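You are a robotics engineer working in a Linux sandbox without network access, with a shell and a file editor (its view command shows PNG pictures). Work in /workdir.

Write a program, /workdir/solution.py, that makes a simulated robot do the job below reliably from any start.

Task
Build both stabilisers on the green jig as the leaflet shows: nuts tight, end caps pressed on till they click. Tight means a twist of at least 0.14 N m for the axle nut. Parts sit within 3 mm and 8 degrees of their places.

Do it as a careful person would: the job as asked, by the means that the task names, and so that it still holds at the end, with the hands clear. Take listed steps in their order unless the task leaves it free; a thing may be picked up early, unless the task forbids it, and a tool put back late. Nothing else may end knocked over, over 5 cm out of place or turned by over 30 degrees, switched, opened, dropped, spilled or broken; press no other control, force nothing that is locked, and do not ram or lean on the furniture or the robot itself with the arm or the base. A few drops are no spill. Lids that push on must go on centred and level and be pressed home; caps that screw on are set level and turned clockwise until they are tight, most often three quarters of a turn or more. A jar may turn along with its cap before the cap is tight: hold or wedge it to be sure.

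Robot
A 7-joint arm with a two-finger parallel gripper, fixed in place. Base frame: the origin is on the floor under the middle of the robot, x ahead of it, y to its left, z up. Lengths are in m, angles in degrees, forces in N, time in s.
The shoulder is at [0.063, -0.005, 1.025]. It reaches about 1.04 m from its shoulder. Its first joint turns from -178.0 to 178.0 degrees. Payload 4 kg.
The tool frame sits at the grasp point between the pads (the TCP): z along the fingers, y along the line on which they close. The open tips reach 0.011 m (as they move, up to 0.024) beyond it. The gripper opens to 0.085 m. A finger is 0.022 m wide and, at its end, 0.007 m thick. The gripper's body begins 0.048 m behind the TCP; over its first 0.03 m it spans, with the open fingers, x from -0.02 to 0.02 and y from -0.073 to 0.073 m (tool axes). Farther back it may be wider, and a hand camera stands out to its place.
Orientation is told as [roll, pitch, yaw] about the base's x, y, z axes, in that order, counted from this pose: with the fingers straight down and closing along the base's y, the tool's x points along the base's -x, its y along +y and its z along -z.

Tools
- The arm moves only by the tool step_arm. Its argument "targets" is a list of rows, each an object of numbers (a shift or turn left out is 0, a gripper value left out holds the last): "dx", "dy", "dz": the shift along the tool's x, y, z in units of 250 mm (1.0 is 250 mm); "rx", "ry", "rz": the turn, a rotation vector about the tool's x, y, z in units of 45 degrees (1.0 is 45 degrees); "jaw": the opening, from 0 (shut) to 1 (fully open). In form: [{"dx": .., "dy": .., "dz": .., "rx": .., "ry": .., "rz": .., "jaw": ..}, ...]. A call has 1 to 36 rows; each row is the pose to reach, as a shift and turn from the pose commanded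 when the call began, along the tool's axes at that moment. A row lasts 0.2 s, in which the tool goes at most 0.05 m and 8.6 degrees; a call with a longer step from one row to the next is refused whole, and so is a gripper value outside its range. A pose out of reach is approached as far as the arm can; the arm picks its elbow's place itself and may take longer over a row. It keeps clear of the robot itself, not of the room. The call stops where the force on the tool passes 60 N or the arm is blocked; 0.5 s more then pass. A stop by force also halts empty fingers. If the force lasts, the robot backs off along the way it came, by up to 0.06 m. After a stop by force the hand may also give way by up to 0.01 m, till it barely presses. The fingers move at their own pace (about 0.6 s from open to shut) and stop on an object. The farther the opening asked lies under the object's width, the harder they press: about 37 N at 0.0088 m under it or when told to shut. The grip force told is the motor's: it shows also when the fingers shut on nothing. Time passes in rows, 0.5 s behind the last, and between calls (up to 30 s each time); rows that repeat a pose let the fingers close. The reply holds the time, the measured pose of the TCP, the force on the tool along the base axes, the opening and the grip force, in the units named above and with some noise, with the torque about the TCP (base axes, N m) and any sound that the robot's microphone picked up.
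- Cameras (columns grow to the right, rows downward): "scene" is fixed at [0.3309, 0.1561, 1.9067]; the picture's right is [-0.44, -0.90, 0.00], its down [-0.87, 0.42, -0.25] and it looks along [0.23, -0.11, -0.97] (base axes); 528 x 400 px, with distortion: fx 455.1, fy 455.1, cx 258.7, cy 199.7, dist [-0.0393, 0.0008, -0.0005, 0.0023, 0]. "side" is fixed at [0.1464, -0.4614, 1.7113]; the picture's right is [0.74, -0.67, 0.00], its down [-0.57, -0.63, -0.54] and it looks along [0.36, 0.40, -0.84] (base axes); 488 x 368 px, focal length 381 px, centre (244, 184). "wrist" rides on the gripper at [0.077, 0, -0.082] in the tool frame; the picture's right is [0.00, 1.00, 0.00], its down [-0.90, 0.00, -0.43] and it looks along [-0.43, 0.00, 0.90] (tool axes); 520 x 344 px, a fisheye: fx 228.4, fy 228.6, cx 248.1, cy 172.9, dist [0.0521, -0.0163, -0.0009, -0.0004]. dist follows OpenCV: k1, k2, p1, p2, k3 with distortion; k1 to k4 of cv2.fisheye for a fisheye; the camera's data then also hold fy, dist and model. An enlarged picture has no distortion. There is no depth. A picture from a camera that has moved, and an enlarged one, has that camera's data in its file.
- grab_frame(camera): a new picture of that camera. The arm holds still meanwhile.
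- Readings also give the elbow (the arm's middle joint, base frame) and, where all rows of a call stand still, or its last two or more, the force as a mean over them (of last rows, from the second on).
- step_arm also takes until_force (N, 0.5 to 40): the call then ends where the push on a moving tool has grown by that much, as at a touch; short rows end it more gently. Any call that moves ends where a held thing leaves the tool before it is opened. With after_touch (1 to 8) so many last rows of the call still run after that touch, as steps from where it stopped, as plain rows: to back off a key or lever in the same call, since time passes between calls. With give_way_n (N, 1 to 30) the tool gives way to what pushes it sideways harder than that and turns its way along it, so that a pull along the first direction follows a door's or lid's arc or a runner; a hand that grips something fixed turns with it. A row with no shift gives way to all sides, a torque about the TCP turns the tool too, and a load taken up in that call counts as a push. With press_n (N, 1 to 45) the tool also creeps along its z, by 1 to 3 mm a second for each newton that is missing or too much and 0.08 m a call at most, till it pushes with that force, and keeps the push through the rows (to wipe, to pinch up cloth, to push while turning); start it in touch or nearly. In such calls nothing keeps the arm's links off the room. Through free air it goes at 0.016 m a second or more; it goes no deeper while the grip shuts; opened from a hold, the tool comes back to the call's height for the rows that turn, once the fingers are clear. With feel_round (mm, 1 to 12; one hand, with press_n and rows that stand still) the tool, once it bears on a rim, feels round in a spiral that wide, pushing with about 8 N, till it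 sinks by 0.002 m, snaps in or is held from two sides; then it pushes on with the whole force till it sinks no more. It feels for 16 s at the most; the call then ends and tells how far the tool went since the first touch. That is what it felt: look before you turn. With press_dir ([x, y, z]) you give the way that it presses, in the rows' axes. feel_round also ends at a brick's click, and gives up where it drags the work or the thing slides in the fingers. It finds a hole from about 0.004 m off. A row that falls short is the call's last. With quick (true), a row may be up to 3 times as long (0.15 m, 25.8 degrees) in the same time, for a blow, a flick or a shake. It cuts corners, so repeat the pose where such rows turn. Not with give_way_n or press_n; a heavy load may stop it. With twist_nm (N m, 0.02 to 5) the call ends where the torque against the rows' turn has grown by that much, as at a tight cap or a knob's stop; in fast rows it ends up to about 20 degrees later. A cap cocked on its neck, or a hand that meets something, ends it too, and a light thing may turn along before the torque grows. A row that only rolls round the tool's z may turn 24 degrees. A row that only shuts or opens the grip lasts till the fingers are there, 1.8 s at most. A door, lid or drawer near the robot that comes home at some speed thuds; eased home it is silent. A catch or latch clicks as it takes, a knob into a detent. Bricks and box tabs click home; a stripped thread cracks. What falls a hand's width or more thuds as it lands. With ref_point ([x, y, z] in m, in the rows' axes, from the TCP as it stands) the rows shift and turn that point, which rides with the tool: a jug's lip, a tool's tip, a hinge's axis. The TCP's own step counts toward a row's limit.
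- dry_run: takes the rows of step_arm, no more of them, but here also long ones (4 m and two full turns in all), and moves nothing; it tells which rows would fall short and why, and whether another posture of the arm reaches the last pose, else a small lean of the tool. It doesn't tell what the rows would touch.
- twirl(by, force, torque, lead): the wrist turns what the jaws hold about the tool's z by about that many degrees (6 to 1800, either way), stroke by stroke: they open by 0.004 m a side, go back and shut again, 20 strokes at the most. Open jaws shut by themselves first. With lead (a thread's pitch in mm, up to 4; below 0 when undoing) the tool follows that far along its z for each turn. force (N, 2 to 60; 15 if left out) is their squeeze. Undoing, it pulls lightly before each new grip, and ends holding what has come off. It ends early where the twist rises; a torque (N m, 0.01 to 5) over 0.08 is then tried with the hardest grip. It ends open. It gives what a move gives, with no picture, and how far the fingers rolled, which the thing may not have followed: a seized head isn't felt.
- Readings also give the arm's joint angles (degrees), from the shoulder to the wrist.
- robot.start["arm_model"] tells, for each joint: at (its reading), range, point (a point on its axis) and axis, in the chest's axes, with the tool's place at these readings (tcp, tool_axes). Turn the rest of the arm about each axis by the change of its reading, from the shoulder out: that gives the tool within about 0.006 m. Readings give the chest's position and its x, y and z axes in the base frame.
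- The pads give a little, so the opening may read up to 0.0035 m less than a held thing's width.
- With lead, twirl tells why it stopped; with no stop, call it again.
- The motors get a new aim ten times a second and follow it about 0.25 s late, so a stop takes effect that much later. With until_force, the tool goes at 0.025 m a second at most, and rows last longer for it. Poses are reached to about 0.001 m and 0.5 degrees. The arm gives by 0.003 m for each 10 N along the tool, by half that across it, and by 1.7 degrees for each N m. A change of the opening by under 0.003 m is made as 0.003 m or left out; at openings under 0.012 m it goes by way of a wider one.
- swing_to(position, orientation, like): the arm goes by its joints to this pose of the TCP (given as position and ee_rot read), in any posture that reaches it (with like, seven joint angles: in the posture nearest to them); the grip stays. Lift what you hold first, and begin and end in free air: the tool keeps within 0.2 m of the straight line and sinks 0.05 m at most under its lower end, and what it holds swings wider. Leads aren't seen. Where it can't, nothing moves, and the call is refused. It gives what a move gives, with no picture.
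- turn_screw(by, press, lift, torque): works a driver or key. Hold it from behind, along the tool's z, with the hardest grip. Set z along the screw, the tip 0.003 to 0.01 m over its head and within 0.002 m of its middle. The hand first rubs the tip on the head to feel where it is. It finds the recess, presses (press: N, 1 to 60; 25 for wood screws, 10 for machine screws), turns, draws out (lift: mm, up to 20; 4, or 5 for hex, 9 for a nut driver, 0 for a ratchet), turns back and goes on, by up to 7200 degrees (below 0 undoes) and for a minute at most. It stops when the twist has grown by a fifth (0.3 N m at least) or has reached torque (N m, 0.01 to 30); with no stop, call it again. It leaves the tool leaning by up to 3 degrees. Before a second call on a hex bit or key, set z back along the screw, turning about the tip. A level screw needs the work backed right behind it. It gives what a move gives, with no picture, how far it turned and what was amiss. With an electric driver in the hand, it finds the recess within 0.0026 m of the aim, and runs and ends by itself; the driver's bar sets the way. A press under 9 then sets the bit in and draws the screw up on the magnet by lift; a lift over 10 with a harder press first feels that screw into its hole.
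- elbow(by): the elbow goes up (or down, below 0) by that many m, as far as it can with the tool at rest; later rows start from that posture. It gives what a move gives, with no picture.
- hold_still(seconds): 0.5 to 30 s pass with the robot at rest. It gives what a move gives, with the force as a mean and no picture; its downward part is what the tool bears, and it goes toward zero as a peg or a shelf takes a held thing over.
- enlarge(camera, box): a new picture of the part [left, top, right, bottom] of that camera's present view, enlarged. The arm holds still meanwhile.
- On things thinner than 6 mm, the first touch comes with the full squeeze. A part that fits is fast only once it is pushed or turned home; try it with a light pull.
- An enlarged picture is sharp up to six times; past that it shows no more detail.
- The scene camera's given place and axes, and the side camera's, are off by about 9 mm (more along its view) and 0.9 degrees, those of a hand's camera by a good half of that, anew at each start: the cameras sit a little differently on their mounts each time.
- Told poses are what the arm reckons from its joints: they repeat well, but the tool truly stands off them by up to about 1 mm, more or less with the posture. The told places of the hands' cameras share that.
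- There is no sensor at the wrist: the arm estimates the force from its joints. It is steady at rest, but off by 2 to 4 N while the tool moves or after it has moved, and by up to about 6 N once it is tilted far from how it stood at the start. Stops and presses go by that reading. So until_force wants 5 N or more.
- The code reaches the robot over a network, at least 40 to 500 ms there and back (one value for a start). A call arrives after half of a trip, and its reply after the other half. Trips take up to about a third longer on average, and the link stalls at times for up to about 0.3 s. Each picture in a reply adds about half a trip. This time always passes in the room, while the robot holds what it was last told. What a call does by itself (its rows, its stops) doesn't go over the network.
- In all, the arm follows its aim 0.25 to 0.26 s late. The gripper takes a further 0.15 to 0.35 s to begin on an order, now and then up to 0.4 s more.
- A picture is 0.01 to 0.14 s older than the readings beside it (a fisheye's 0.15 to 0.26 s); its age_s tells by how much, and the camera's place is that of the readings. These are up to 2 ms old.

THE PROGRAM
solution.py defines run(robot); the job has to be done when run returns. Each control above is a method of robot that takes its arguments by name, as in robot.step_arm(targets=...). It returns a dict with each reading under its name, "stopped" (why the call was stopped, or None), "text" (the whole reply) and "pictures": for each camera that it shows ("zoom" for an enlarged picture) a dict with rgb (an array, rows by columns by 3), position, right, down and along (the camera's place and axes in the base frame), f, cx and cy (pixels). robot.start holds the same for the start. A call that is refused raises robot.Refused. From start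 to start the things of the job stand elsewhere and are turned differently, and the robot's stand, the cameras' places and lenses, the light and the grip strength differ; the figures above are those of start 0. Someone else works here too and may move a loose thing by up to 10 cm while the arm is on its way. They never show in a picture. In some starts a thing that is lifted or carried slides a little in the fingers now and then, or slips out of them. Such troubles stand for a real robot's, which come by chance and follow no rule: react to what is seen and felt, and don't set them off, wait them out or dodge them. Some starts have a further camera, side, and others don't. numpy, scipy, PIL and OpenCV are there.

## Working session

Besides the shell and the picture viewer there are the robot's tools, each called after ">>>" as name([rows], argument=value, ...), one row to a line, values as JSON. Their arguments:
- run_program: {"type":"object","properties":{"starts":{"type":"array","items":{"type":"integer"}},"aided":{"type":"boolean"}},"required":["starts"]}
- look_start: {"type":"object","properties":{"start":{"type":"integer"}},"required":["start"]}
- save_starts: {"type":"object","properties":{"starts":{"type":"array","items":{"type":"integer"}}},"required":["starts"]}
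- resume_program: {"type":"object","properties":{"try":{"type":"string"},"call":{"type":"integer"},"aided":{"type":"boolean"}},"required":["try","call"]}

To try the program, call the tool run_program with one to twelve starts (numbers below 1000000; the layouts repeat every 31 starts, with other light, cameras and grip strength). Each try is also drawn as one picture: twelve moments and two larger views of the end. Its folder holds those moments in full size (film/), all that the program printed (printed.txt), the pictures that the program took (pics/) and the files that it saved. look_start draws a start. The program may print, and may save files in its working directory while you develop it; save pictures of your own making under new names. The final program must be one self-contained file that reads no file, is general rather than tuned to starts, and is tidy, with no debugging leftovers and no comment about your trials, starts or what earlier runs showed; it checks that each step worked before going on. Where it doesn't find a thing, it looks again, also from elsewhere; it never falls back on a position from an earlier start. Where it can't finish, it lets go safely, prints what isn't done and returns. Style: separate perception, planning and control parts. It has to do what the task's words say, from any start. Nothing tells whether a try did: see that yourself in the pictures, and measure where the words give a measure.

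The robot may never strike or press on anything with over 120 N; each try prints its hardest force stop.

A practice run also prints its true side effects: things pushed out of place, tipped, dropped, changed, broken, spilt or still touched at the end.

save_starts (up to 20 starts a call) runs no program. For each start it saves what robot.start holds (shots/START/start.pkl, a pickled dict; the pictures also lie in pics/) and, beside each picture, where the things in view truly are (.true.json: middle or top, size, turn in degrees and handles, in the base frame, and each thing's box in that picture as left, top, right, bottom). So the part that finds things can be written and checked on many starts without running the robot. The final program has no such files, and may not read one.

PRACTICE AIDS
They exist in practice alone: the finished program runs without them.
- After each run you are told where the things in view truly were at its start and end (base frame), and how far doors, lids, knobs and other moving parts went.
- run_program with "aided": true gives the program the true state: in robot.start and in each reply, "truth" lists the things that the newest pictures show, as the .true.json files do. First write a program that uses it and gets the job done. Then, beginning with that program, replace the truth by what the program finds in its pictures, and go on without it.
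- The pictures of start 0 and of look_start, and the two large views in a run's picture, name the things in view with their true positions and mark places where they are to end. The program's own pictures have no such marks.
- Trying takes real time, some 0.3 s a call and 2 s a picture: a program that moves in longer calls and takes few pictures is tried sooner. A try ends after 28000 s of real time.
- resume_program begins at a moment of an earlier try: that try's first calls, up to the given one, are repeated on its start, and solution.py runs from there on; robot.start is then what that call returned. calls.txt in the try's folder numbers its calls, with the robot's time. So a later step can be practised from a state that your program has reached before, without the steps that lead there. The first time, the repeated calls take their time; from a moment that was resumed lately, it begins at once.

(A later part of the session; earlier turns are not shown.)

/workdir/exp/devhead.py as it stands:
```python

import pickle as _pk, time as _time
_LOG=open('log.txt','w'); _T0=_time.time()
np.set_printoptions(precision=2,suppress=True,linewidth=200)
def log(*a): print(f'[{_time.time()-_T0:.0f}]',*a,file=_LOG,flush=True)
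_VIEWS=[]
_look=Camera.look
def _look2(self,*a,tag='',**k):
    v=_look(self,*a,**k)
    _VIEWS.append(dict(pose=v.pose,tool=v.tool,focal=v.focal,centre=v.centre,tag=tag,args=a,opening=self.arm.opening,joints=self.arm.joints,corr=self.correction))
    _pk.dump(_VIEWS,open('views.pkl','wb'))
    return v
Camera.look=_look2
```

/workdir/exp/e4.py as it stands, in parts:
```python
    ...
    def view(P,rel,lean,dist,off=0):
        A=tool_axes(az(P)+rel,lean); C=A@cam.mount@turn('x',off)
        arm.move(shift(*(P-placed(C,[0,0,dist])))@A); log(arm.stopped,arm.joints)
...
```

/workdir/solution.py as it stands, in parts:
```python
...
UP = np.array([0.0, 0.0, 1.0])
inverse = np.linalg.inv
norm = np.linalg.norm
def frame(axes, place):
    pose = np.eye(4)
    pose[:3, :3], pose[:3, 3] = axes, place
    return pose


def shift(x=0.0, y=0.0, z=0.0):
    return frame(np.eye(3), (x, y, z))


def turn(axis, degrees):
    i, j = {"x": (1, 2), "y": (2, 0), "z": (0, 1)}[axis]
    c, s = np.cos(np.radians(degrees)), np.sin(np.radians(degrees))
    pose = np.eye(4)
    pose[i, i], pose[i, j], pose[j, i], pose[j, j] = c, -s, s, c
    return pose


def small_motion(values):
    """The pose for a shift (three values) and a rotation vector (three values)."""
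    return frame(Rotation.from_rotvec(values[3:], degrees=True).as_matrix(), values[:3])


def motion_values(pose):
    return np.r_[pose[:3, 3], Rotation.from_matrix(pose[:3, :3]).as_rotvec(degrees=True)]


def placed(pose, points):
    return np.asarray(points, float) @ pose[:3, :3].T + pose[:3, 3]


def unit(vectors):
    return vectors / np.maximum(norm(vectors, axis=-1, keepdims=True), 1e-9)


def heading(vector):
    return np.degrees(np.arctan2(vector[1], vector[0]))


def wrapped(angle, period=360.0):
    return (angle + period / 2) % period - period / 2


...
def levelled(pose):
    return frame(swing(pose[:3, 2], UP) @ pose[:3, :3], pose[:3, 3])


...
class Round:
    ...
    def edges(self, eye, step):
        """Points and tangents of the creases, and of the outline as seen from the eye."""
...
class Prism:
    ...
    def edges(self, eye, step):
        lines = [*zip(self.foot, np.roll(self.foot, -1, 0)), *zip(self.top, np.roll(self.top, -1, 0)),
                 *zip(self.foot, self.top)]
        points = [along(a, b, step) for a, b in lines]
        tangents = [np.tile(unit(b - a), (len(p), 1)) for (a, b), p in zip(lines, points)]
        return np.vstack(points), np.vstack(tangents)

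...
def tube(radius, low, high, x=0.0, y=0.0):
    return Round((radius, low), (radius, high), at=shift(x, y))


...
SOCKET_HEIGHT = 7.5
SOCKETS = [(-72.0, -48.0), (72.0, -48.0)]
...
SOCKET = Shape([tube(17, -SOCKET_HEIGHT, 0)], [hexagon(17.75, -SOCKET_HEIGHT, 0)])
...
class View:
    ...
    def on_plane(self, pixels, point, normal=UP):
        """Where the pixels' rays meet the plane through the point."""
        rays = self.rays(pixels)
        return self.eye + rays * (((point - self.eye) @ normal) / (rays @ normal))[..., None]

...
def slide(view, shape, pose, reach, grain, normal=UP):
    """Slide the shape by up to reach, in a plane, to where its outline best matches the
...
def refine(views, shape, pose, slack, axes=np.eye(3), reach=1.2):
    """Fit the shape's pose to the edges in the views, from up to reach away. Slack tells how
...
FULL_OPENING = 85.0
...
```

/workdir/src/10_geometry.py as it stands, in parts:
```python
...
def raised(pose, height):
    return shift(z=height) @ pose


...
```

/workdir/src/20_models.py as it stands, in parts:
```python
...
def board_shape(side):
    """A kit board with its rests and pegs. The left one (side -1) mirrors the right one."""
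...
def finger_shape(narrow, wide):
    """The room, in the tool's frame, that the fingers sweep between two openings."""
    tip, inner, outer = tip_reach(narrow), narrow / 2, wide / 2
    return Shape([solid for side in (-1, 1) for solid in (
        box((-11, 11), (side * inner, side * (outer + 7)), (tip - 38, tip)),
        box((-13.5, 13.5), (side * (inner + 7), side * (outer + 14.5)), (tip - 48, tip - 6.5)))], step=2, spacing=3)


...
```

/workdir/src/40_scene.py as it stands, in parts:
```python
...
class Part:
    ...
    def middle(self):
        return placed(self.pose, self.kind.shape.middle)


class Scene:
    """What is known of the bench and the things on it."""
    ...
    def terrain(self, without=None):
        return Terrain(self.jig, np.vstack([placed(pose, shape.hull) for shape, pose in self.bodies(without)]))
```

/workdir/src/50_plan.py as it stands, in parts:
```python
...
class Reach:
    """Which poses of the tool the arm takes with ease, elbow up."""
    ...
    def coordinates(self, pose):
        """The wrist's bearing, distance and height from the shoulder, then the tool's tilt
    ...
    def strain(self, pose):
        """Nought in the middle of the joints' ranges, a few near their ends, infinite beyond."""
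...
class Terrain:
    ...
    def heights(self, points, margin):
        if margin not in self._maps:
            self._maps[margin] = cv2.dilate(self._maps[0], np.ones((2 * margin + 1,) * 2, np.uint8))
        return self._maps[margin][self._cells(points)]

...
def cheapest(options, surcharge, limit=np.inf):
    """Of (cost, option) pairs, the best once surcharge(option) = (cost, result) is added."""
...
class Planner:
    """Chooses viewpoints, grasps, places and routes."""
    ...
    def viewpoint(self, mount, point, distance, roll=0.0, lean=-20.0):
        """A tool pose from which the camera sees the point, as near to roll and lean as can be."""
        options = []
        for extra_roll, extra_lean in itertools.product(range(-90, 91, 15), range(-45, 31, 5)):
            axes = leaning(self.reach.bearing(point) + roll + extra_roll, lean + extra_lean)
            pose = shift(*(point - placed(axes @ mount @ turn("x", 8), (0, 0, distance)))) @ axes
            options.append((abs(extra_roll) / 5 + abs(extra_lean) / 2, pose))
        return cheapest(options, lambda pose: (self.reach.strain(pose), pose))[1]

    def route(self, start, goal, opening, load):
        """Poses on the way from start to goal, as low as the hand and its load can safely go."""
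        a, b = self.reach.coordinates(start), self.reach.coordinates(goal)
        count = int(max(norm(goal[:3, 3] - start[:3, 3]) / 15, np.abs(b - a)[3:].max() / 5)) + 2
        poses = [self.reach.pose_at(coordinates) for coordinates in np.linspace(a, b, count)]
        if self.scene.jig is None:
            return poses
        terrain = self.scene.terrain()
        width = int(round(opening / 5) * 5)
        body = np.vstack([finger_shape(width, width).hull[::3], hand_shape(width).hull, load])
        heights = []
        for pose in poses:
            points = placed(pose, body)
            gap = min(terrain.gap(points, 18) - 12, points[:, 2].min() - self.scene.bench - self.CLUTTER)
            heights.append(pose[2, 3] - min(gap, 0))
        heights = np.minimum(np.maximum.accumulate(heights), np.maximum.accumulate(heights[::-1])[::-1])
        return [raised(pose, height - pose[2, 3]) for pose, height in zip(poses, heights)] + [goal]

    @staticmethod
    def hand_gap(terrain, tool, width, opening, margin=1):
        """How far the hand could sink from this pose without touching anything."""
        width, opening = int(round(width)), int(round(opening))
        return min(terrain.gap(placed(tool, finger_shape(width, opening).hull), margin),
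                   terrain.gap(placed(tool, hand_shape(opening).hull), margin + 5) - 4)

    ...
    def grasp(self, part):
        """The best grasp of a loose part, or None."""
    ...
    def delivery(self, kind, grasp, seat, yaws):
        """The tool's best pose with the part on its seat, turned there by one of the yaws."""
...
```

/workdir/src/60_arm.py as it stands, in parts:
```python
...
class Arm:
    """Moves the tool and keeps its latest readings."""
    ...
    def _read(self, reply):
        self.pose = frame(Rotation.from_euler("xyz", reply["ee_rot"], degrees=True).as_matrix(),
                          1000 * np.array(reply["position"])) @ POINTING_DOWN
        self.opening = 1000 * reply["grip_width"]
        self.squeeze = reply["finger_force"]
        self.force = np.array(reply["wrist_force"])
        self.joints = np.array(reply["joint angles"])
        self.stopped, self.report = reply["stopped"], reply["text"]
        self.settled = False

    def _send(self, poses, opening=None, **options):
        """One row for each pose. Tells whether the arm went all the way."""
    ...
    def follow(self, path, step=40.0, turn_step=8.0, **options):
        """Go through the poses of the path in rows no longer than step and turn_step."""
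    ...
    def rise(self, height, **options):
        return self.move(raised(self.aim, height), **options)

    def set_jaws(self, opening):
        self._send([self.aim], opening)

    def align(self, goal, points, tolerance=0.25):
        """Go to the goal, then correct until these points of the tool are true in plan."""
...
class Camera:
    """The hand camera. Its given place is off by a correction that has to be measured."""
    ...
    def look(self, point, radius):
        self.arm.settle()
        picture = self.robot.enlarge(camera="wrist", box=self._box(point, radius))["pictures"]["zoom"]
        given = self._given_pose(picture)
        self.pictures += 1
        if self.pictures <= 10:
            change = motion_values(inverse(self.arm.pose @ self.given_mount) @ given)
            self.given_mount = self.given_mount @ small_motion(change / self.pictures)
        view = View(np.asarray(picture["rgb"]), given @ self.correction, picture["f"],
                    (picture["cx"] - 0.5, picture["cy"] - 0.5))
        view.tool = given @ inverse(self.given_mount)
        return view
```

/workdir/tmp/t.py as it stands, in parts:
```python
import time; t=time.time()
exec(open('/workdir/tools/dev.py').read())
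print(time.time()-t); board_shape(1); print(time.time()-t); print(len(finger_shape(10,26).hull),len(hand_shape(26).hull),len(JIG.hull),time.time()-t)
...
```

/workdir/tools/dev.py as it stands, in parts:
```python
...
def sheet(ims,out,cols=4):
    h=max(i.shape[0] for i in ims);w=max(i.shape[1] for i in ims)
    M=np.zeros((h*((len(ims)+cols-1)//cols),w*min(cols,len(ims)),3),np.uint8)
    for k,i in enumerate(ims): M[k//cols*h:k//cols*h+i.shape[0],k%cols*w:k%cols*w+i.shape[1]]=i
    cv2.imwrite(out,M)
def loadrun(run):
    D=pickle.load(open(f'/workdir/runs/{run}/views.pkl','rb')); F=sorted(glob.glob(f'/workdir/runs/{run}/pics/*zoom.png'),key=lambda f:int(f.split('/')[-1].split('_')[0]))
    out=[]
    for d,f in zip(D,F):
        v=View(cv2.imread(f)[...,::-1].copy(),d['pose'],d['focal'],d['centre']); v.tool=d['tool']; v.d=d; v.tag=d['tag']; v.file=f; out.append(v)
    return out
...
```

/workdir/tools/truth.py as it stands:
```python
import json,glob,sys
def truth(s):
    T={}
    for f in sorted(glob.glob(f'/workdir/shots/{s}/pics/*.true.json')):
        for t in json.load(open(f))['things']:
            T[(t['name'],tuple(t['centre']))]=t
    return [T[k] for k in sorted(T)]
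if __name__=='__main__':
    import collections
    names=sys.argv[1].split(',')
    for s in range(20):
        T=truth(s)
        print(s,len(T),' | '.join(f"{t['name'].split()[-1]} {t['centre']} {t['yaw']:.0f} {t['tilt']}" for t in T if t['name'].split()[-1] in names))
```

```bash
cd /workdir && python - <<'E'
s=open('src/50_plan.py').read()
s=s.replace('''        return cheapest(options, lambda pose: (self.reach.strain(pose), pose))[1]

    def route(self, start, goal, opening, load):
        """Poses on the way from start to goal, as low as the hand and its load can safely go."""
        a, b = self.reach.coordinates(start), self.reach.coordinates(goal)
''','''        terrain = self.scene.terrain()

        def check(tool):
            free = self.hand_gap(terrain, tool, FULL_OPENING, FULL_OPENING, margin=8) > 10
            return self.reach.strain(tool) if free else np.inf, tool

        return cheapest(options, check)[1]

    def route(self, start, last_joint, goal, opening, load):
        """Poses on the way from start to goal, as low as the hand and its load can safely go."""
        a, b = self.reach.coordinates(start), self.reach.coordinates(goal)
        a[5] = last_joint + wrapped(a[5] - last_joint)
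''')
open('src/50_plan.py','w').write(s)
s=open('src/60_arm.py').read()
s=s.replace('''        view.tool = given @ inverse(self.given_mount)
''','''        view.tool = given @ inverse(self.given_mount)
        opening = int(round(self.arm.opening))
        view.screens = [(finger_shape(opening, opening), view.tool)]
''')
open('src/60_arm.py','w').write(s)
E
cat > src/42_calibrate.py <<'E'


def calibrate(sightings):
    """From sightings (view, socket number, socket pose) taken from several sides, find how the
    camera is off its given place. Gives that correction, both sockets and the misfit."""
    marks = tube(17, 0, SOCKET_HEIGHT).edges(1e4 * UP, 15)[0]
    seen = [(view.pose, number, placed(inverse(view.pose) @ pose, marks)) for view, number, pose in sightings]

    def sockets(values):
        places = values[6:].reshape(2, 3)
        return [shift(*place) @ turn("z", heading(places[1] - places[0])) for place in places]

    def misfit(values):
        correction, poses = small_motion(values[:6]), sockets(values)
        errors = []
        for camera, number, points in seen:
            error = placed(inverse(camera @ correction) @ poses[number], marks) - points
            depth = (error * unit(points)).sum(1, keepdims=True) * unit(points)
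            errors.append(error - 0.9 * depth)
        return np.ravel(errors)

    guesses = [np.mean([pose[:3, 3] for _, n, pose in sightings if n == number], axis=0) for number in (0, 1)]
    result = least_squares(misfit, np.r_[np.zeros(6), np.ravel(guesses)], loss="soft_l1", f_scale=0.3)
    return small_motion(result.x[:6]), sockets(result.x), np.sqrt(np.mean(result.fun ** 2))
E
cat > exp/m1.py <<'E'

def said(arm): return ' | '.join(l for l in arm.report.split('\n') if not l.startswith(('position','ee_rot','elbow','chest','joints allow')))
class X:
    def __init__(s,robot):
        s.robot=robot; s.arm=Arm(robot); s.cam=Camera(robot,s.arm); s.scene=Scene(); s.plan=Planner(Reach(robot.start),s.scene); s.load=np.zeros((0,3))
    def travel(s,goal,**k):
        a=s.arm
        ok=a.follow(s.plan.route(a.aim,a.joints[6],goal,a.opening,s.load),step=30 if len(s.load) else 45,**k)
        if not ok: log('TRAVEL STOP',said(a))
    def setup(s):
        T=s.robot.start['truth']; sc=s.scene
        tp=lambda t: shift(*(1000*np.array(t['centre'])))@turn('z',t['yaw'])
        J=tp([t for t in T if 'jig' in t['name']][0]); J[2,3]=762; sc.jig=J
        K={k.name:k for k,_ in STEPS}
        for t in T:
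            n=t['name'].split()[-1]
            if n in K: sc.loose.append(Part(K[n],tp(t)@turn('z',30*(n in('bolt',)))@shift(*-K[n].shape.middle)))
            if n=='bracket':
                B=tp(t); B[2,3]=752; side=int(np.sign(placed(inverse(J),B[:3,3])[0])); sc.boards.append((board_shape(side),B@shift(135*side,-9)))
        S=[J@shift(x,y) for x,y in SOCKETS]; G=[]
        for n,roll,lean,dist in [(0,80,0,200),(0,0,-35,200),(0,-80,-10,280),(1,-80,0,200),(1,0,0,280),(1,80,-25,200)]:
            s.travel(s.plan.viewpoint(s.cam.mount,S[n][:3,3],dist,roll,lean))
            for m in ((0,1) if roll==0 else (n,)):
                v=s.cam.look(S[m][:3,3],35,tag='cal'); q0,P=slide(v,SOCKET,S[m],15,.7); q,P=refine([v],SOCKET,P,[5,5,5,1,1,5]); G.append((v,m,P)); log(n,m,q0,q,s.arm.joints)
        s.cam.correction,sc.sockets,e=calibrate(G); log('cal',motion_values(s.cam.correction),e,[motion_values(inverse(J)@p) for p in sc.sockets])
        sc.jig=frame(sc.sockets[0][:3,:3],(sc.sockets[0]+sc.sockets[1])[:3,3]/2)@shift(0,48)
    def pick(s,p):
        a=s.arm; k=p.kind; g=s.plan.grasp(p); big=k in(WHEEL,BRACKET)
        s.travel(raised(g.tool,100 if big else 60),opening=85)
        v=s.cam.look(p.middle,k.shape.radius+8,tag='pre '+k.name)
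        H=[p.pose@turn('z',y) for y in (range(0,60,10) if k.period==60 else (0,))]
        m,P=max((slide(v,k.shape,h,8,.6) for h in H),key=lambda r:r[0])
        q,P=refine([v],k.shape,P,[3,3,.1,.02,.02,10*bool(k.period)] if k is not WHEEL else [5,5,5,5,5,0],reach=1.5 if k is not WHEEL else 4)
        log('pre',k.name,m,q,motion_values(inverse(p.pose)@P)); p.pose=P
        g=s.plan.grasp(p); log(' grasp',s.plan.reach.coordinates(g.tool),g.part[:3,3],g.opening,g.direct)
        s.travel(raised(g.tool,45),opening=g.opening); a.align(raised(g.tool,6),[[0,0,20]],.4)
        a.rise(-6,until_force=8); log(' at',motion_values(inverse(g.tool)@a.pose),a.stopped)
        a.set_jaws(0); log(' shut',said(a))
        s.scene.loose.remove(p); s.load=placed(g.part,k.shape.hull[::10])
        a.rise(30,step=10)
        return g
    def inhand(s,k,g,extra=None):
        P=s.arm.pose@g.part; c=placed(P,k.shape.middle); r=k.shape.radius+4
        if extra is not None: c,r=(c+extra)/2,r+12
        v=s.cam.look(c,r,tag='held '+k.name); P=v.tool@g.part
        q,P=refine([v],k.shape,P,[2,.5,2,.5,3,5*bool(k.period)],v.tool[:3,:3],reach=1.5)
        new=inverse(v.tool)@P; log(' held',q,new[:3,3]-g.part[:3,3],motion_values(new@inverse(g.part))[3:]); g.part=new
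        return v
    def put(s,k,g,n,z):
        a=s.arm; S=s.scene.sockets[n]; top=S[2,3]+(SOCKET_HEIGHT if k is BOLT else BOLT_LENGTH)
        seat=raised(S,z)
        if k is not BOLT: seat[:2,3]=s.tips[n][:2,3]
        yaws=range(0,360,60) if k is BOLT else [0] if k is BRACKET else range(0,360,10)
        tool=s.plan.delivery(k,g,seat,yaws); seat=tool@g.part; up=top-seat[2,3]
        s.travel(raised(tool,up+30)); v=s.inhand(k,g,s.tips[n][:3,3] if k not in(BOLT,WHEEL,BRACKET) else None)
        if k not in(BOLT,WHEEL):
            v.screens.append((k.shape,v.tool@g.part)); q,P=refine([v],BOLT_TIP,s.tips[n],[2,2,.01,0,0,0]); log(' tip',q,P[:3,3]-s.tips[n][:3,3])
            if q>.4: s.tips[n]=P; seat[:2,3]=P[:2,3]
        if not k.period: seat=frame(levelled(tool@g.part)[:3,:3],seat[:3,3])
        tool=seat@inverse(g.part)
        pts=placed(g.part,[[0,0,0]]+[[0,130,60]]*(k is BRACKET))
        a.align(raised(tool,up+2.5),pts); log(' aligned',placed(a.pose,pts)-placed(raised(tool,up+2.5),pts))
        stop=max(0,1.0-s.plan.hand_gap(s.scene.terrain(),tool,g.width+5,g.width+12))
        def bottom(): return (a.pose@g.part)[2,3]-S[2,3]
        if k is NUT:
            a.rise(-8,step=1,until_force=6); log(' nut touch',bottom(),said(a)); s.inhand(k,g)
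            for i in range(6):
                a._read(s.robot.twirl(by=1800,lead=1.5,torque=.25)); a.aim=a.pose; log(' twirl',bottom(),said(a))
                s.cam.look(placed(S,[0,0,78]),20,tag='twirl')
                if a.stopped or 'no stop' not in a.report and i>2: break
        elif k is CAP:
            a.rise(-15,step=1,until_force=6); log(' cap touch',bottom(),said(a))
            a._send([a.aim]*10,press_n=30); log(' cap press',bottom(),said(a)); s.inhand(k,g)
        else:
            ok=a.rise(-6,step=1.5,until_force=6) and a.rise(-(up+2.5-6-stop),until_force=6)
            log(' down',bottom(),'want',z+stop,said(a))
            if bottom()>z+stop+2.5:
                s.inhand(k,g)
                a._send([a.aim]*3,press_n=10,feel_round=3); log(' feel',bottom(),said(a))
                a.rise(z+stop-bottom(),until_force=6); log(' down',bottom(),said(a))
        a.set_jaws(g.width+12); s.load=np.zeros((0,3))
        a.rise(S[2,3]+BOLT_LENGTH+50-a.aim[2,3]+50*(k is BRACKET)); a.set_jaws(85)
        v=s.cam.look(placed(S,[0,0,max(50,z)]),50 if k in (BOLT,BUSH,WHEEL) else 110 if k is BRACKET else 25,tag='after '+k.name)
        s.scene.fitted.append(Part(k,seat))
        if k is not CAP:
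            m,P=slide(v,BOLT_TIP,s.tips[n],5,.4); q,P=refine([v],BOLT_TIP,P,[2,2,.01,0,0,0]); log(' tip after',m,q,P[:3,3]-S[:3,3]); s.tips[n]=P
def run(robot):
    x=X(robot); x.setup(); sc=x.scene; x.tips=[raised(S,BOLT_LENGTH) for S in sc.sockets]
    for k,z in STEPS:
        if k is CAP:
            for jx in (-200,200,-400,400):
                P=placed(sc.jig,[jx,-150,-10]); x.travel(x.plan.viewpoint(x.cam.mount,P,400)); v=x.cam.look(P,170,tag='caps'); c=v.rgb.astype(int)
                n,_,st,cen=cv2.connectedComponentsWithStats(((c[...,0]>2.5*c[...,1])&(c[...,0]>90)&(c[...,2]>.6*c[...,1])).astype(np.uint8))
                for i in range(1,n):
                    if 300<st[i,4]<1500:
                        Q=v.on_plane(cen[i],np.array([0,0,749.])); h=sc.terrain().heights(Q[None],1)[0]; Q=v.on_plane(cen[i],np.array([0,0,h+9.])); sc.loose.append(Part(CAP,shift(*Q)@shift(z=-9)))
                if any(p.kind is CAP for p in sc.loose): break
        c=[p for p in sc.loose if p.kind is k]
        p=min(c,key=lambda p:norm(p.middle[:2]-[60,0]))
        x.put(k,x.pick(p),0,z)
E
cat > build.sh <<'E'
#!/bin/sh
cd /workdir; cat src/*.py "$@" > solution.py; python -m py_compile solution.py
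E
chmod +x build.sh; ./build.sh exp/devhead.py exp/m1.py; python tools/truth.py wheel,nut | cut -c1-200
```

```text
0 16 nut [0.469, 0.2, 0.745] 56 0 | wheel [0.488, -0.437, 0.769] 63 10 | wheel [0.554, 0.526, 0.77] -173 0
1 16 nut [0.06, 0.499, 0.757] 147 0 | wheel [-0.139, 0.708, 0.768] 40 10 | wheel [0.618, -0.034, 0.766] -142 8
2 16 nut [0.035, 0.448, 0.745] -65 0 | wheel [-0.115, 0.735, 0.766] -104 8 | wheel [0.635, -0.018, 0.767] -14 8
3 16 nut [0.135, 0.468, 0.745] -4 0 | wheel [-0.024, 0.697, 0.77] -118 0 | wheel [0.636, 0.054, 0.77] 41 0
4 16 nut [0.202, 0.729, 0.757] 155 0 | wheel [0.081, 0.761, 0.77] -71 0 | wheel [0.72, 0.095, 0.77] 47 0
5 16 nut [0.105, 0.689, 0.757] -132 0 | wheel [0.01, 0.789, 0.77] -148 0 | wheel [0.714, 0.11, 0.77] 176 0
6 16 nut [0.661, 0.361, 0.757] -32 0 | wheel [0.598, -0.407, 0.767] 5 9 | wheel [0.639, 0.641, 0.767] 82 9
7 16 nut [0.283, 0.689, 0.749] -134 90 | wheel [0.107, 0.74, 0.77] -46 0 | wheel [0.771, 0.074, 0.767] 119 9
8 16 nut [0.411, 0.491, 0.757] -27 0 | wheel [0.441, 0.613, 0.77] 120 12 | wheel [0.481, -0.4, 0.767] 43 9
9 16 nut [0.272, 0.3, 0.745] -37 0 | wheel [0.05, 0.674, 0.77] 50 0 | wheel [0.658, -0.023, 0.77] -166 0
10 16 nut [0.1, 0.573, 0.757] 142 0 | wheel [0.122, 0.707, 0.77] -119 0 | wheel [0.741, 0.02, 0.77] -61 0
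11 16 nut [-0.001, 0.535, 0.745] -163 0 | wheel [-0.086, 0.767, 0.766] 70 8 | wheel [0.649, 0.056, 0.77] 138 0
12 16 nut [0.251, 0.406, 0.745] -164 0 | wheel [-0.063, 0.66, 0.77] -2 0 | wheel [0.677, -0.024, 0.768] -144 10
13 16 nut [0.071, 0.501, 0.745] 153 0 | wheel [-0.009, 0.75, 0.769] 68 11 | wheel [0.614, 0.02, 0.768] 61 10
14 16 nut [0.109, 0.559, 0.745] 19 0 | wheel [-0.005, 0.734, 0.768] -56 10 | wheel [0.679, 0.163, 0.77] -45 0
15 16 nut [0.274, 0.335, 0.745] -71 0 | wheel [0.017, 0.784, 0.766] 38 8 | wheel [0.684, 0.102, 0.77] -42 0
16 16 nut [0.312, 0.693, 0.745] -88 0 | wheel [0.004, 0.776, 0.77] 91 12 | wheel [0.692, 0.032, 0.77] -117 0
17 16 nut [0.413, 0.203, 0.745] 12 0 | wheel [0.495, -0.365, 0.77] -90 0 | wheel [0.521, 0.577, 0.77] 51 12
18 16 nut [0.548, 0.517, 0.745] -112 0 | wheel [0.419, 0.624, 0.77] 51 12 | wheel [0.445, -0.315, 0.77] -90 0
19 16 nut [-0.08, 0.765, 0.745] -21 0 | wheel [0.031, 0.823, 0.77] -138 0 | wheel [0.655, 0.134, 0.77] -45 0
```

>>> run_program(starts=[3,9], aided=true)

```text
start 3: the program ran to its end; ended at 506 s after 364 calls; force stops 0; side effects: none; picture: runs/008_start3/film.png
truly, at the start (base frame, m): stabiliser jig middle [0.456, 0.484, 0.818], turned -45.0 degrees; axle bolt middle [0.067, 0.644, 0.796], turned 57.0 degrees; brass bush middle [0.115, 0.66, 0.771], turned -46.0 degrees; stabiliser wheel middle [-0.024, 0.697, 0.77], turned -118.0 degrees; wide washer middle [0.188, 0.658, 0.762], turned -46.0 degrees; wide washer middle [0.152, 0.623, 0.762], turned -46.0 degrees; spacer middle [0.198, 0.605, 0.758], turned 54.0 degrees; cranked bracket middle [0.225, 0.561, 0.796], turned -46.0 degrees; axle bolt middle [0.755, 0.03, 0.784], turned -66.0 degrees; brass bush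 middle [0.627, 0.171, 0.771], turned -43.0 degrees; stabiliser wheel middle [0.636, 0.054, 0.77], turned 41.0 degrees; wide washer middle [0.624, 0.243, 0.762], turned -43.0 degrees; wide washer middle [0.59, 0.207, 0.762], turned -43.0 degrees; spacer middle [0.452, 0.164, 0.746], turned 12.0 degrees; cranked bracket middle [0.527, 0.278, 0.796], turned -43.0 degrees; axle nut middle [0.135, 0.468, 0.745], turned -4.0 degrees
truly, at the end (base frame, m): stabiliser jig middle [0.456, 0.484, 0.818], turned -45.0 degrees; axle bolt middle [0.569, 0.615, 0.749], turned 71.0 degrees; brass bush middle [0.115, 0.66, 0.771], turned -46.0 degrees; stabiliser wheel middle [-0.024, 0.697, 0.77], turned -118.0 degrees; wide washer middle [0.152, 0.623, 0.762], turned -46.0 degrees; spacer middle [0.198, 0.605, 0.758], turned 54.0 degrees; cranked bracket middle [0.225, 0.561, 0.796], turned -46.0 degrees; axle bolt middle [0.755, 0.03, 0.784], turned -66.0 degrees; brass bush middle [0.361, 0.468, 0.769], turned -41.0 degrees; stabiliser wheel middle [0.38, 0.501, 0.789], turned 77.0 degrees; wide washer middle [0.424, 0.509, 0.79], turned -177.0 degrees; wide washer middle [0.358, 0.479, 0.771], turned -125.0 degrees; spacer middle [0.4, 0.525, 0.771], turned -49.0 degrees; cranked bracket middle [0.492, 0.569, 0.767], turned -31.0 degrees; axle nut middle [0.382, 0.499, 0.813], turned 166.0 degrees; end cap middle [0.385, 0.502, 0.826], turned -4.0 degrees

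start 9: the program ran to its end; ended at 708 s after 374 calls; force stops 0; side effects: none; picture: runs/008_start9/film.png
truly, at the start (base frame, m): stabiliser jig middle [0.456, 0.414, 0.818], turned -45.0 degrees; axle bolt middle [0.238, 0.602, 0.784], turned 166.0 degrees; brass bush middle [0.126, 0.574, 0.771], turned -45.0 degrees; stabiliser wheel middle [0.05, 0.674, 0.77], turned 50.0 degrees; wide washer middle [0.198, 0.573, 0.762], turned -45.0 degrees; wide washer middle [0.163, 0.537, 0.762], turned -45.0 degrees; spacer middle [0.265, 0.368, 0.746], turned 103.0 degrees; cranked bracket middle [0.236, 0.477, 0.796], turned -45.0 degrees; axle bolt middle [0.532, 0.111, 0.796], turned -142.0 degrees; brass bush middle [0.617, 0.083, 0.771], turned -45.0 degrees; stabiliser wheel middle [0.658, -0.023, 0.77], turned -166.0 degrees; wide washer middle [0.615, 0.156, 0.762], turned -45.0 degrees; wide washer middle [0.58, 0.12, 0.762], turned -45.0 degrees; spacer middle [0.466, 0.088, 0.746], turned 6.0 degrees; cranked bracket middle [0.519, 0.194, 0.796], turned -45.0 degrees; axle nut middle [0.272, 0.3, 0.745], turned -37.0 degrees
truly, at the end (base frame, m): stabiliser jig middle [0.456, 0.414, 0.818], turned -45.0 degrees; axle bolt middle [0.238, 0.602, 0.784], turned 166.0 degrees; brass bush middle [0.126, 0.574, 0.771], turned -45.0 degrees; stabiliser wheel middle [0.05, 0.674, 0.77], turned 50.0 degrees; wide washer middle [0.198, 0.573, 0.762], turned -45.0 degrees; wide washer middle [0.381, 0.447, 0.828], turned -65.0 degrees; spacer middle [0.265, 0.368, 0.746], turned 103.0 degrees; cranked bracket middle [0.236, 0.477, 0.796], turned -45.0 degrees; axle bolt middle [0.382, 0.467, 0.774], turned -15.0 degrees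; brass bush middle [0.312, 0.443, 0.769], turned -14.0 degrees; stabiliser wheel middle [0.377, 0.423, 0.8], turned -114.0 degrees; wide washer middle [0.615, 0.156, 0.762], turned -45.0 degrees; wide washer middle [0.411, 0.373, 0.763], turned 70.0 degrees; spacer middle [0.464, 0.394, 0.768], turned -163.0 degrees; cranked bracket middle [0.421, 0.479, 0.855], turned -43.0 degrees; axle nut middle [0.406, 0.427, 0.767], turned 56.0 degrees
```

```bash
cd /workdir; head -40 runs/008_start3/log.txt | cut -c1-520; echo; head -40 runs/008_start9/log.txt | cut -c1-520
```

```text
[3] 0 0 0.6527164 0.8489689975617416 [61.4 46.1 10.  69.7 -7.9 64.8 87.2]
[7] 0 0 0.63941306 0.8100961069082026 [ 74.4  32.7  24.  107.  -32.3  25.8  29.2]
[8] 0 1 0.6616895 0.8216902484767218 [ 74.4  32.7  24.  107.  -32.3  25.8  29.2]
[12] 0 0 0.6849113 0.8142276434652185 [ 91.1  50.2  58.3  66.  -32.3  79.3 -62.7]
[14] 1 1 0.6124241 0.7892950392240374 [ 71.7  52.7  54.3  74.7 -42.2  73.3 -52.8]
[18] 1 0 0.6694799 0.81021983289964 [ 61.9  44.4  38.2  65.1 -26.1  78.4  17.2]
[19] 1 1 0.6702639 0.7793034691658477 [ 61.9  44.4  38.2  65.1 -26.1  78.4  17.2]
[23] 1 1 0.6751108 0.8160471236786054 [ 28.7  47.4   7.2  76.3 -32.9  65.3 116.9]
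[23] cal [ 1.79  3.87 -0.45 -0.26  0.38  0.2 ] 0.07239262989473472 [array([-72.26, -47.49,  -0.25,   0.  ,   0.  ,   0.03]), array([ 71.72, -47.42,   0.23,   0.  ,   0.  ,   0.03])]
[28] pre bolt 0.6710475 0.7773023419744656 [-0.78  0.26  0.02 -0.03 -0.    9.56]
[28]  grasp [ 89.41 643.26 111.42  -0.03  -0.     3.61] [-0.  -0.  74.6] 25.8 True
[35]  at [ 0.37 -0.04 -0.08  0.13  0.1   0.02] None
[36]  shut t: 39.3 | wrist_force: [1.1, -1.2, 0.8] | mean force: [0.67, -1.39, 0.66] | moment: [-0.02, 0.3, 0.1] | grip_width: 0.0096 | finger_force: 27.9 | joint angles: [99.3, 58.0, 25.2, 56.2, -22.7, 69.9, 15.8]
[44]  held 0.6479817960439078 [-0.93 -0.13 -0.33] [-0.49 -0.11  0.52]
[47]  aligned [[ 0.03 -0.12  0.29]]
[50]  down 6.29010119426448 want 0.0 t: 50.5 | wrist_force: [-0.4, 0.2, -0.6] | moment: [-0.23, -0.02, 0.04] | grip_width: 0.0096 | finger_force: 27.7 | joint angles: [72.3, 50.8, 29.6, 70.7, -25.4, 65.0, 30.9] | stopped in row 1: the force on the tool changed by as much as was asked; the commanded pose now lies on the row's line, as far along as the tool got
[53]  held 0.6635437330300791 [-0.42 -0.1   0.09] [-0.01 -0.43 -2.38]
[74]  feel 3.530674740292625 t: 69.1 | wrist_force: [3.6, -2.8, 6.8] | mean force: [0.82, -0.75, 7.01] | moment: [0.05, -0.13, 0.06] | grip_width: 0.0096 | finger_force: 27.8 | joint angles: [72.5, 51.9, 28.8, 68.6, -23.4, 65.7, 27.3] | the tool went since the first touch: [0.0, 0.0065, -0.0028]
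[76]  down 3.4321965287887224 t: 69.9 | wrist_force: [2.8, -3.9, 11.5] | moment: [-0.03, -0.12, 0.05] | grip_width: 0.0096 | finger_force: 27.7 | joint angles: [72.5, 52.0, 28.8, 68.4, -23.4, 65.8, 27.2]
[82]  tip after 0.09747534 0.05379898153290947 [ 4.81  0.16 88.6 ]
[86] pre bush 0.7340007 0.8559601986653033 [-0.22 -0.32  0.07 -0.01 -0.02  0.  ]
[86]  grasp [ 16.8  591.93  79.73  -0.02  -0.     1.84] [ 0.    0.   42.56] 29.9 True
[92]  at [ 1.18 -0.41  0.33  0.02 -0.5   0.04] None
[94]  shut t: 89.0 | wrist_force: [0.2, -0.7, 2.1] | mean force: [-0.24, -0.42, 1.16] | moment: [-0.02, 0.19, 0.03] | grip_width: 0.0136 | finger_force: 28.1 | joint angles: [34.4, 56.5, 36.6, 72.2, -34.0, 62.5, 24.2]
[103]  held 0.4480719994640382 [-2.11 -0.49  2.77] [-0.73 -0.16 -0.  ]
[103]  tip 0.01226682353306098 [ 0.56 -0.04 -0.  ]
[117]  aligned [[-0.4   0.52  0.95]]
[120]  down 66.9482168988095 want 67.33127198858162 t: 111.0 | wrist_force: [-0.8, -0.1, 0.8] | moment: [-0.22, -0.09, 0.11] | grip_width: 0.0136 | finger_force: 28.2 | joint angles: [75.0, 50.4, 38.4, 68.5, -31.5, 71.0, -10.2]
[126]  tip after 0.119913384 0.0775272939230066 [ 8.88 -2.87 88.6 ]
[131] pre wheel 0.6937324 0.8013070491500139 [-0.69 -0.2   0.68  0.09  0.41  0.  ]
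[131]  grasp [  5.4  580.58  84.78  -0.16   0.38  22.62] [-0.   -0.   47.51] 48.0 True
[136]  at [-0.13 -0.   -0.01  0.1  -0.68  0.11] None
[138]  shut t: 129.2 | wrist_force: [0.3, 1.0, -0.3] | mean force: [0.54, -0.07, -1.25] | moment: [-0.36, 0.24, -0.03] | grip_width: 0.0316 | finger_force: 27.8 | joint angles: [22.5, 54.1, 34.3, 75.1, -31.2, 61.2, 43.9]
[147]  held 0.7377220621159526 [ 1.02 -0.38  0.16] [-0.3  1.   0. ]
[161]  aligned [[-0.4  -0.13  0.18]]
[166]  down 30.580702418741907 want 8.619931908908233 t: 154.2 | wrist_force: [0.2, -1.6, 0.3] | moment: [-0.12, 0.18, 0.02] | grip_width: 0.0316 | finger_force: 27.8 | joint angles: [70.8, 51.9, 29.5, 68.6, -25.7, 67.1, 21.9] | stopped in row 2: the force on the tool changed by as much as was asked; the commanded pose now lies on the row's line, as far along as the tool got
[169]  held 0.7457100602472526 [ 0.06 -0.   -0.  ] [ 0.03  0.13 -0.  ]
[180]  feel 22.781842570560002 t: 163.0 | wrist_force: [1.9, -1.4, 0.8] | mean force: [-0.5, -1.27, 5.86] | moment: [-0.3, 0.38, -0.03] | grip_width: 0.0316 | finger_force: 27.4 | joint angles: [70.9, 52.2, 28.6, 69.5, -25.2, 65.9, 21.7] | the tool went since the first touch: [-0.0052, 0.0005, -0.0078] | stopped in row 3: it sank and bears again, or is held from two sides; the commanded pose is now the measured one
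[182]  down 22.184034059822352 t: 164.2 | wrist_force: [-1.1, 0.5, -1.4] | moment: [-0.32, 0.04, -0.07] | grip_width: 0.0316 | finger_force: 27.6 | joint angles: [70.7, 52.1, 28.2, 69.5, -25.1, 65.6, 21.7] | stopped in row 1: the force on the tool changed by as much as was asked; the commanded pose now lies on the row's line, as far along as the tool got
[188]  tip after 0.20313069 0.1805771996850102 [ 9.8 -7.3 88.6]

[4] 0 0 0.65775025 0.8549456219745788 [ 41.7  40.5 -18.2  83.6  13.7  57.9  71.1]
[8] 0 0 0.61396796 0.7404893447794979 [ 56.2  26.    2.7 117.5  -4.1  16.3   3.9]
[9] 0 1 0.6492647 0.8387052167266077 [ 56.2  26.    2.7 117.5  -4.1  16.3   3.9]
[14] 0 0 0.67569864 0.803564707834551 [ 83.3  36.8  36.2  80.1 -11.9  67.2 -74.8]
[18] 1 1 0.6409689 0.8216761888222813 [ 59.7  41.5  33.5  85.5 -24.7  60.6 -61.8]
[23] 1 0 0.68183386 0.827278537005097 [47.1 35.2 15.  76.4 -9.  69.4  7. ]
[24] 1 1 0.6448348 0.7837021433455331 [47.1 35.2 15.  76.4 -9.  69.4  7. ]
[29] 1 1 0.6978981 0.8318138483601887 [  7.2  44.5 -17.9  85.9 -14.8  55.5 107. ]
[29] cal [ 0.83 -1.76  1.88  0.07 -0.14  0.22] 0.06055248963334031 [array([-71.49, -46.55,  -0.51,   0.  ,   0.  ,  -0.12]), array([ 72.65, -46.85,  -0.52,   0.  ,   0.  ,  -0.12])]
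[35] pre bolt 0.6793428 0.7684579799251281 [-0.4   1.17  0.04  0.   -0.   -3.89]
[35]  grasp [ 13.19 486.16 111.54  -0.01  -0.     1.  ] [ 0.  -0.  74.6] 25.8 True
[49]  at [-0.23 -0.02  0.34  0.21  0.    0.2 ] None
[51]  shut t: 58.5 | wrist_force: [-0.9, 0.8, 2.7] | mean force: [-0.96, 0.75, 2.64] | moment: [-0.32, -0.24, -0.13] | grip_width: 0.0097 | finger_force: 36.7 | joint angles: [26.8, 39.2, 21.7, 96.6, -18.8, 47.7, 17.4]
[61]  held 0.576062004333173 [-0.43  0.41 -0.45] [-0.5  -0.35  0.18]
[65]  aligned [[ 0.12 -0.13 -0.15]]
[67]  down 7.151394755657634 want 0.0 t: 71.5 | wrist_force: [0.8, 0.9, 1.4] | moment: [-0.19, 0.04, -0.17] | grip_width: 0.0097 | finger_force: 37.2 | joint angles: [64.9, 42.2, 18.9, 85.7, -15.7, 54.4, -16.6] | stopped in row 4: the force on the tool changed by as much as was asked; the commanded pose now lies on the row's line, as far along as the tool got
[70]  held 0.6404973277110333 [-0.06 -0.01  0.26] [-0.06  0.14 -0.54]
[96]  feel 6.199602214121342 t: 91.1 | wrist_force: [-2.1, -6.1, 8.8] | mean force: [0.17, -0.71, 7.96] | moment: [-0.46, -0.11, -0.15] | grip_width: 0.0097 | finger_force: 36.8 | joint angles: [63.8, 42.5, 17.2, 84.9, -14.6, 55.0, -16.5] | the tool went since the first touch: [0.0001, 0.0007, -0.0007]
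[99]  down 6.498029488714224 t: 92.5 | wrist_force: [-0.5, -2.9, 0.9] | moment: [-0.25, -0.23, -0.09] | grip_width: 0.0097 | finger_force: 37.3 | joint angles: [64.1, 42.5, 17.4, 84.7, -14.4, 55.1, -17.2] | stopped in row 1: the force on the tool changed by as much as was asked; the commanded pose now lies on the row's line, as far along as the tool got
[106]  tip after 0.53033084 0.4305781227921805 [-3.14  0.98 88.6 ]
[112] pre bush 0.6782953 0.9096082624658638 [ 0.02  0.59  0.03 -0.01 -0.01  0.  ]
[112]  grasp [  8.52 563.73  79.79  -0.01  -0.    -5.74] [ 0.   -0.   42.56] 29.9 True
[119]  at [ 0.27 -0.07  0.19  0.81 -0.5   0.08] None
[121]  shut t: 115.9 | wrist_force: [0.1, 0.6, 2.1] | mean force: [0.0, 0.72, 1.89] | moment: [-0.13, 0.04, -0.07] | grip_width: 0.0141 | finger_force: 36.4 | joint angles: [19.1, 50.3, 20.7, 79.5, -20.6, 54.4, 9.6]
[132]  held 0.5191426417369244 [-0.14  0.25  0.06] [-0.45  0.39  0.  ]
[132]  tip 0.4643237696419374 [ 1.26 -0.92 -0.  ]
[152]  aligned [[-0.19  0.05 -0.1 ]]
[159]  down 22.688094685313672 want 8.6 t: 145.7 | wrist_force: [-0.3, 0.9, 2.1] | moment: [-0.17, 0.14, -0.06] | grip_width: 0.0131 | finger_force: 36.6 | joint angles: [60.0, 42.5, 11.0, 87.2, -11.2, 51.4, -2.3] | stopped in row 2: the force on the tool changed by as much as was asked; the commanded pose now lies on the row's line, as far along as the tool got
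[162]  held 0.1401032013299321 [ 4.49  0.43 -2.81] [-0.58  1.86  0.  ]
[178]  feel 19.0987430775034 t: 159.2 | wrist_force: [-0.7, 1.3, 0.5] | mean force: [-2.39, -0.93, 8.57] | moment: [-0.38, -0.13, -0.11] | grip_width: 0.0131 | finger_force: 36.7 | joint angles: [59.5, 42.3, 10.1, 89.1, -10.7, 49.2, -1.7] | the tool went since the first touch: [-0.0032, -0.0055, -0.0058] | stopped in row 3: it sank and bears again, or is held from two sides; the commanded pose is now the measured one
[181]  down 19.0987430775034 t: 160.7 | wrist_force: [-1.0, 0.8, 1.7] | moment: [-0.29, -0.11, -0.17] | grip_width: 0.0131 | finger_force: 36.4 | joint angles: [59.5, 42.4, 10.0, 89.0, -10.6, 49.3, -1.8] | stopped in row 1: the force on the tool changed by as much as was asked; the commanded pose now lies on the row's line, as far along as the tool got
[188]  tip after 0.09646765 0.0513064988577729 [ 3.82 -1.51 88.6 ]
[194] pre wheel 0.6754427 0.8284843613048984 [-0.46 -0.28  0.54 -0.11 -0.42  0.  ]
[194]  grasp [ -2.16 601.62  84.74  -0.01   0.44   1.58] [ 0.    0.   47.51] 48.0 True
[199]  at [-0.63  0.79 -0.15 -0.1   0.14  0.02] None
[200]  shut t: 181.2 | wrist_force: [1.0, 0.9, 0.0] | mean force: [0.5, 1.29, 0.47] | moment: [-0.15, 0.19, -0.08] | grip_width: 0.0319 | finger_force: 37.3 | joint angles: [7.5, 53.8, 20.0, 70.2, -18.6, 59.4, 13.9]
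[213]  held 0.734858376839363 [ 0.15  0.05 -0.32] [0.05 0.2  0.  ]
[232]  aligned [[ 0.18 -0.04  0.12]]
[239]  down 24.419899003316573 want 8.6 t: 211.4 | wrist_force: [-1.0, 0.1, 2.5] | moment: [0.06, 0.08, -0.12] | grip_width: 0.0315 | finger_force: 36.9 | joint angles: [59.1, 42.7, 9.4, 85.0, -8.0, 52.9, 2.8] | stopped in row 2: the force on the tool changed by as much as was asked; the commanded pose now lies on the row's line, as far along as the tool got
[242]  held 0.7344268283830012 [-0.01  0.03  0.02] [-0.   -0.02  0.  ]
```

```bash
cd /workdir && cat > tools/show.py <<'E'
exec(open('/workdir/tools/dev.py').read())
import re
# show.py pattern scale cols run[:a:b]...
pat,k,cols=sys.argv[1],float(sys.argv[2]),int(sys.argv[3]); ims=[]
for r in sys.argv[4:]:
    r,*ab=r.split(':'); ab=[int(x) for x in ab] or [0,9999]
    for i,v in enumerate(loadrun(r)):
        if re.search(pat,v.tag) and ab[0]<=i<=ab[-1]:
            im=cv2.resize(v.rgb[...,::-1],None,fx=k,fy=k,interpolation=cv2.INTER_AREA); cv2.putText(im,f'{i} {v.tag}',(3,14),0,.45,(0,255,255),1); ims.append(im)
sheet(ims,'/workdir/tmp/a.png',cols)
E
python tools/show.py 'bolt|bush' 0.75 6 008_start3 008_start9
```

```text
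(no output)
```

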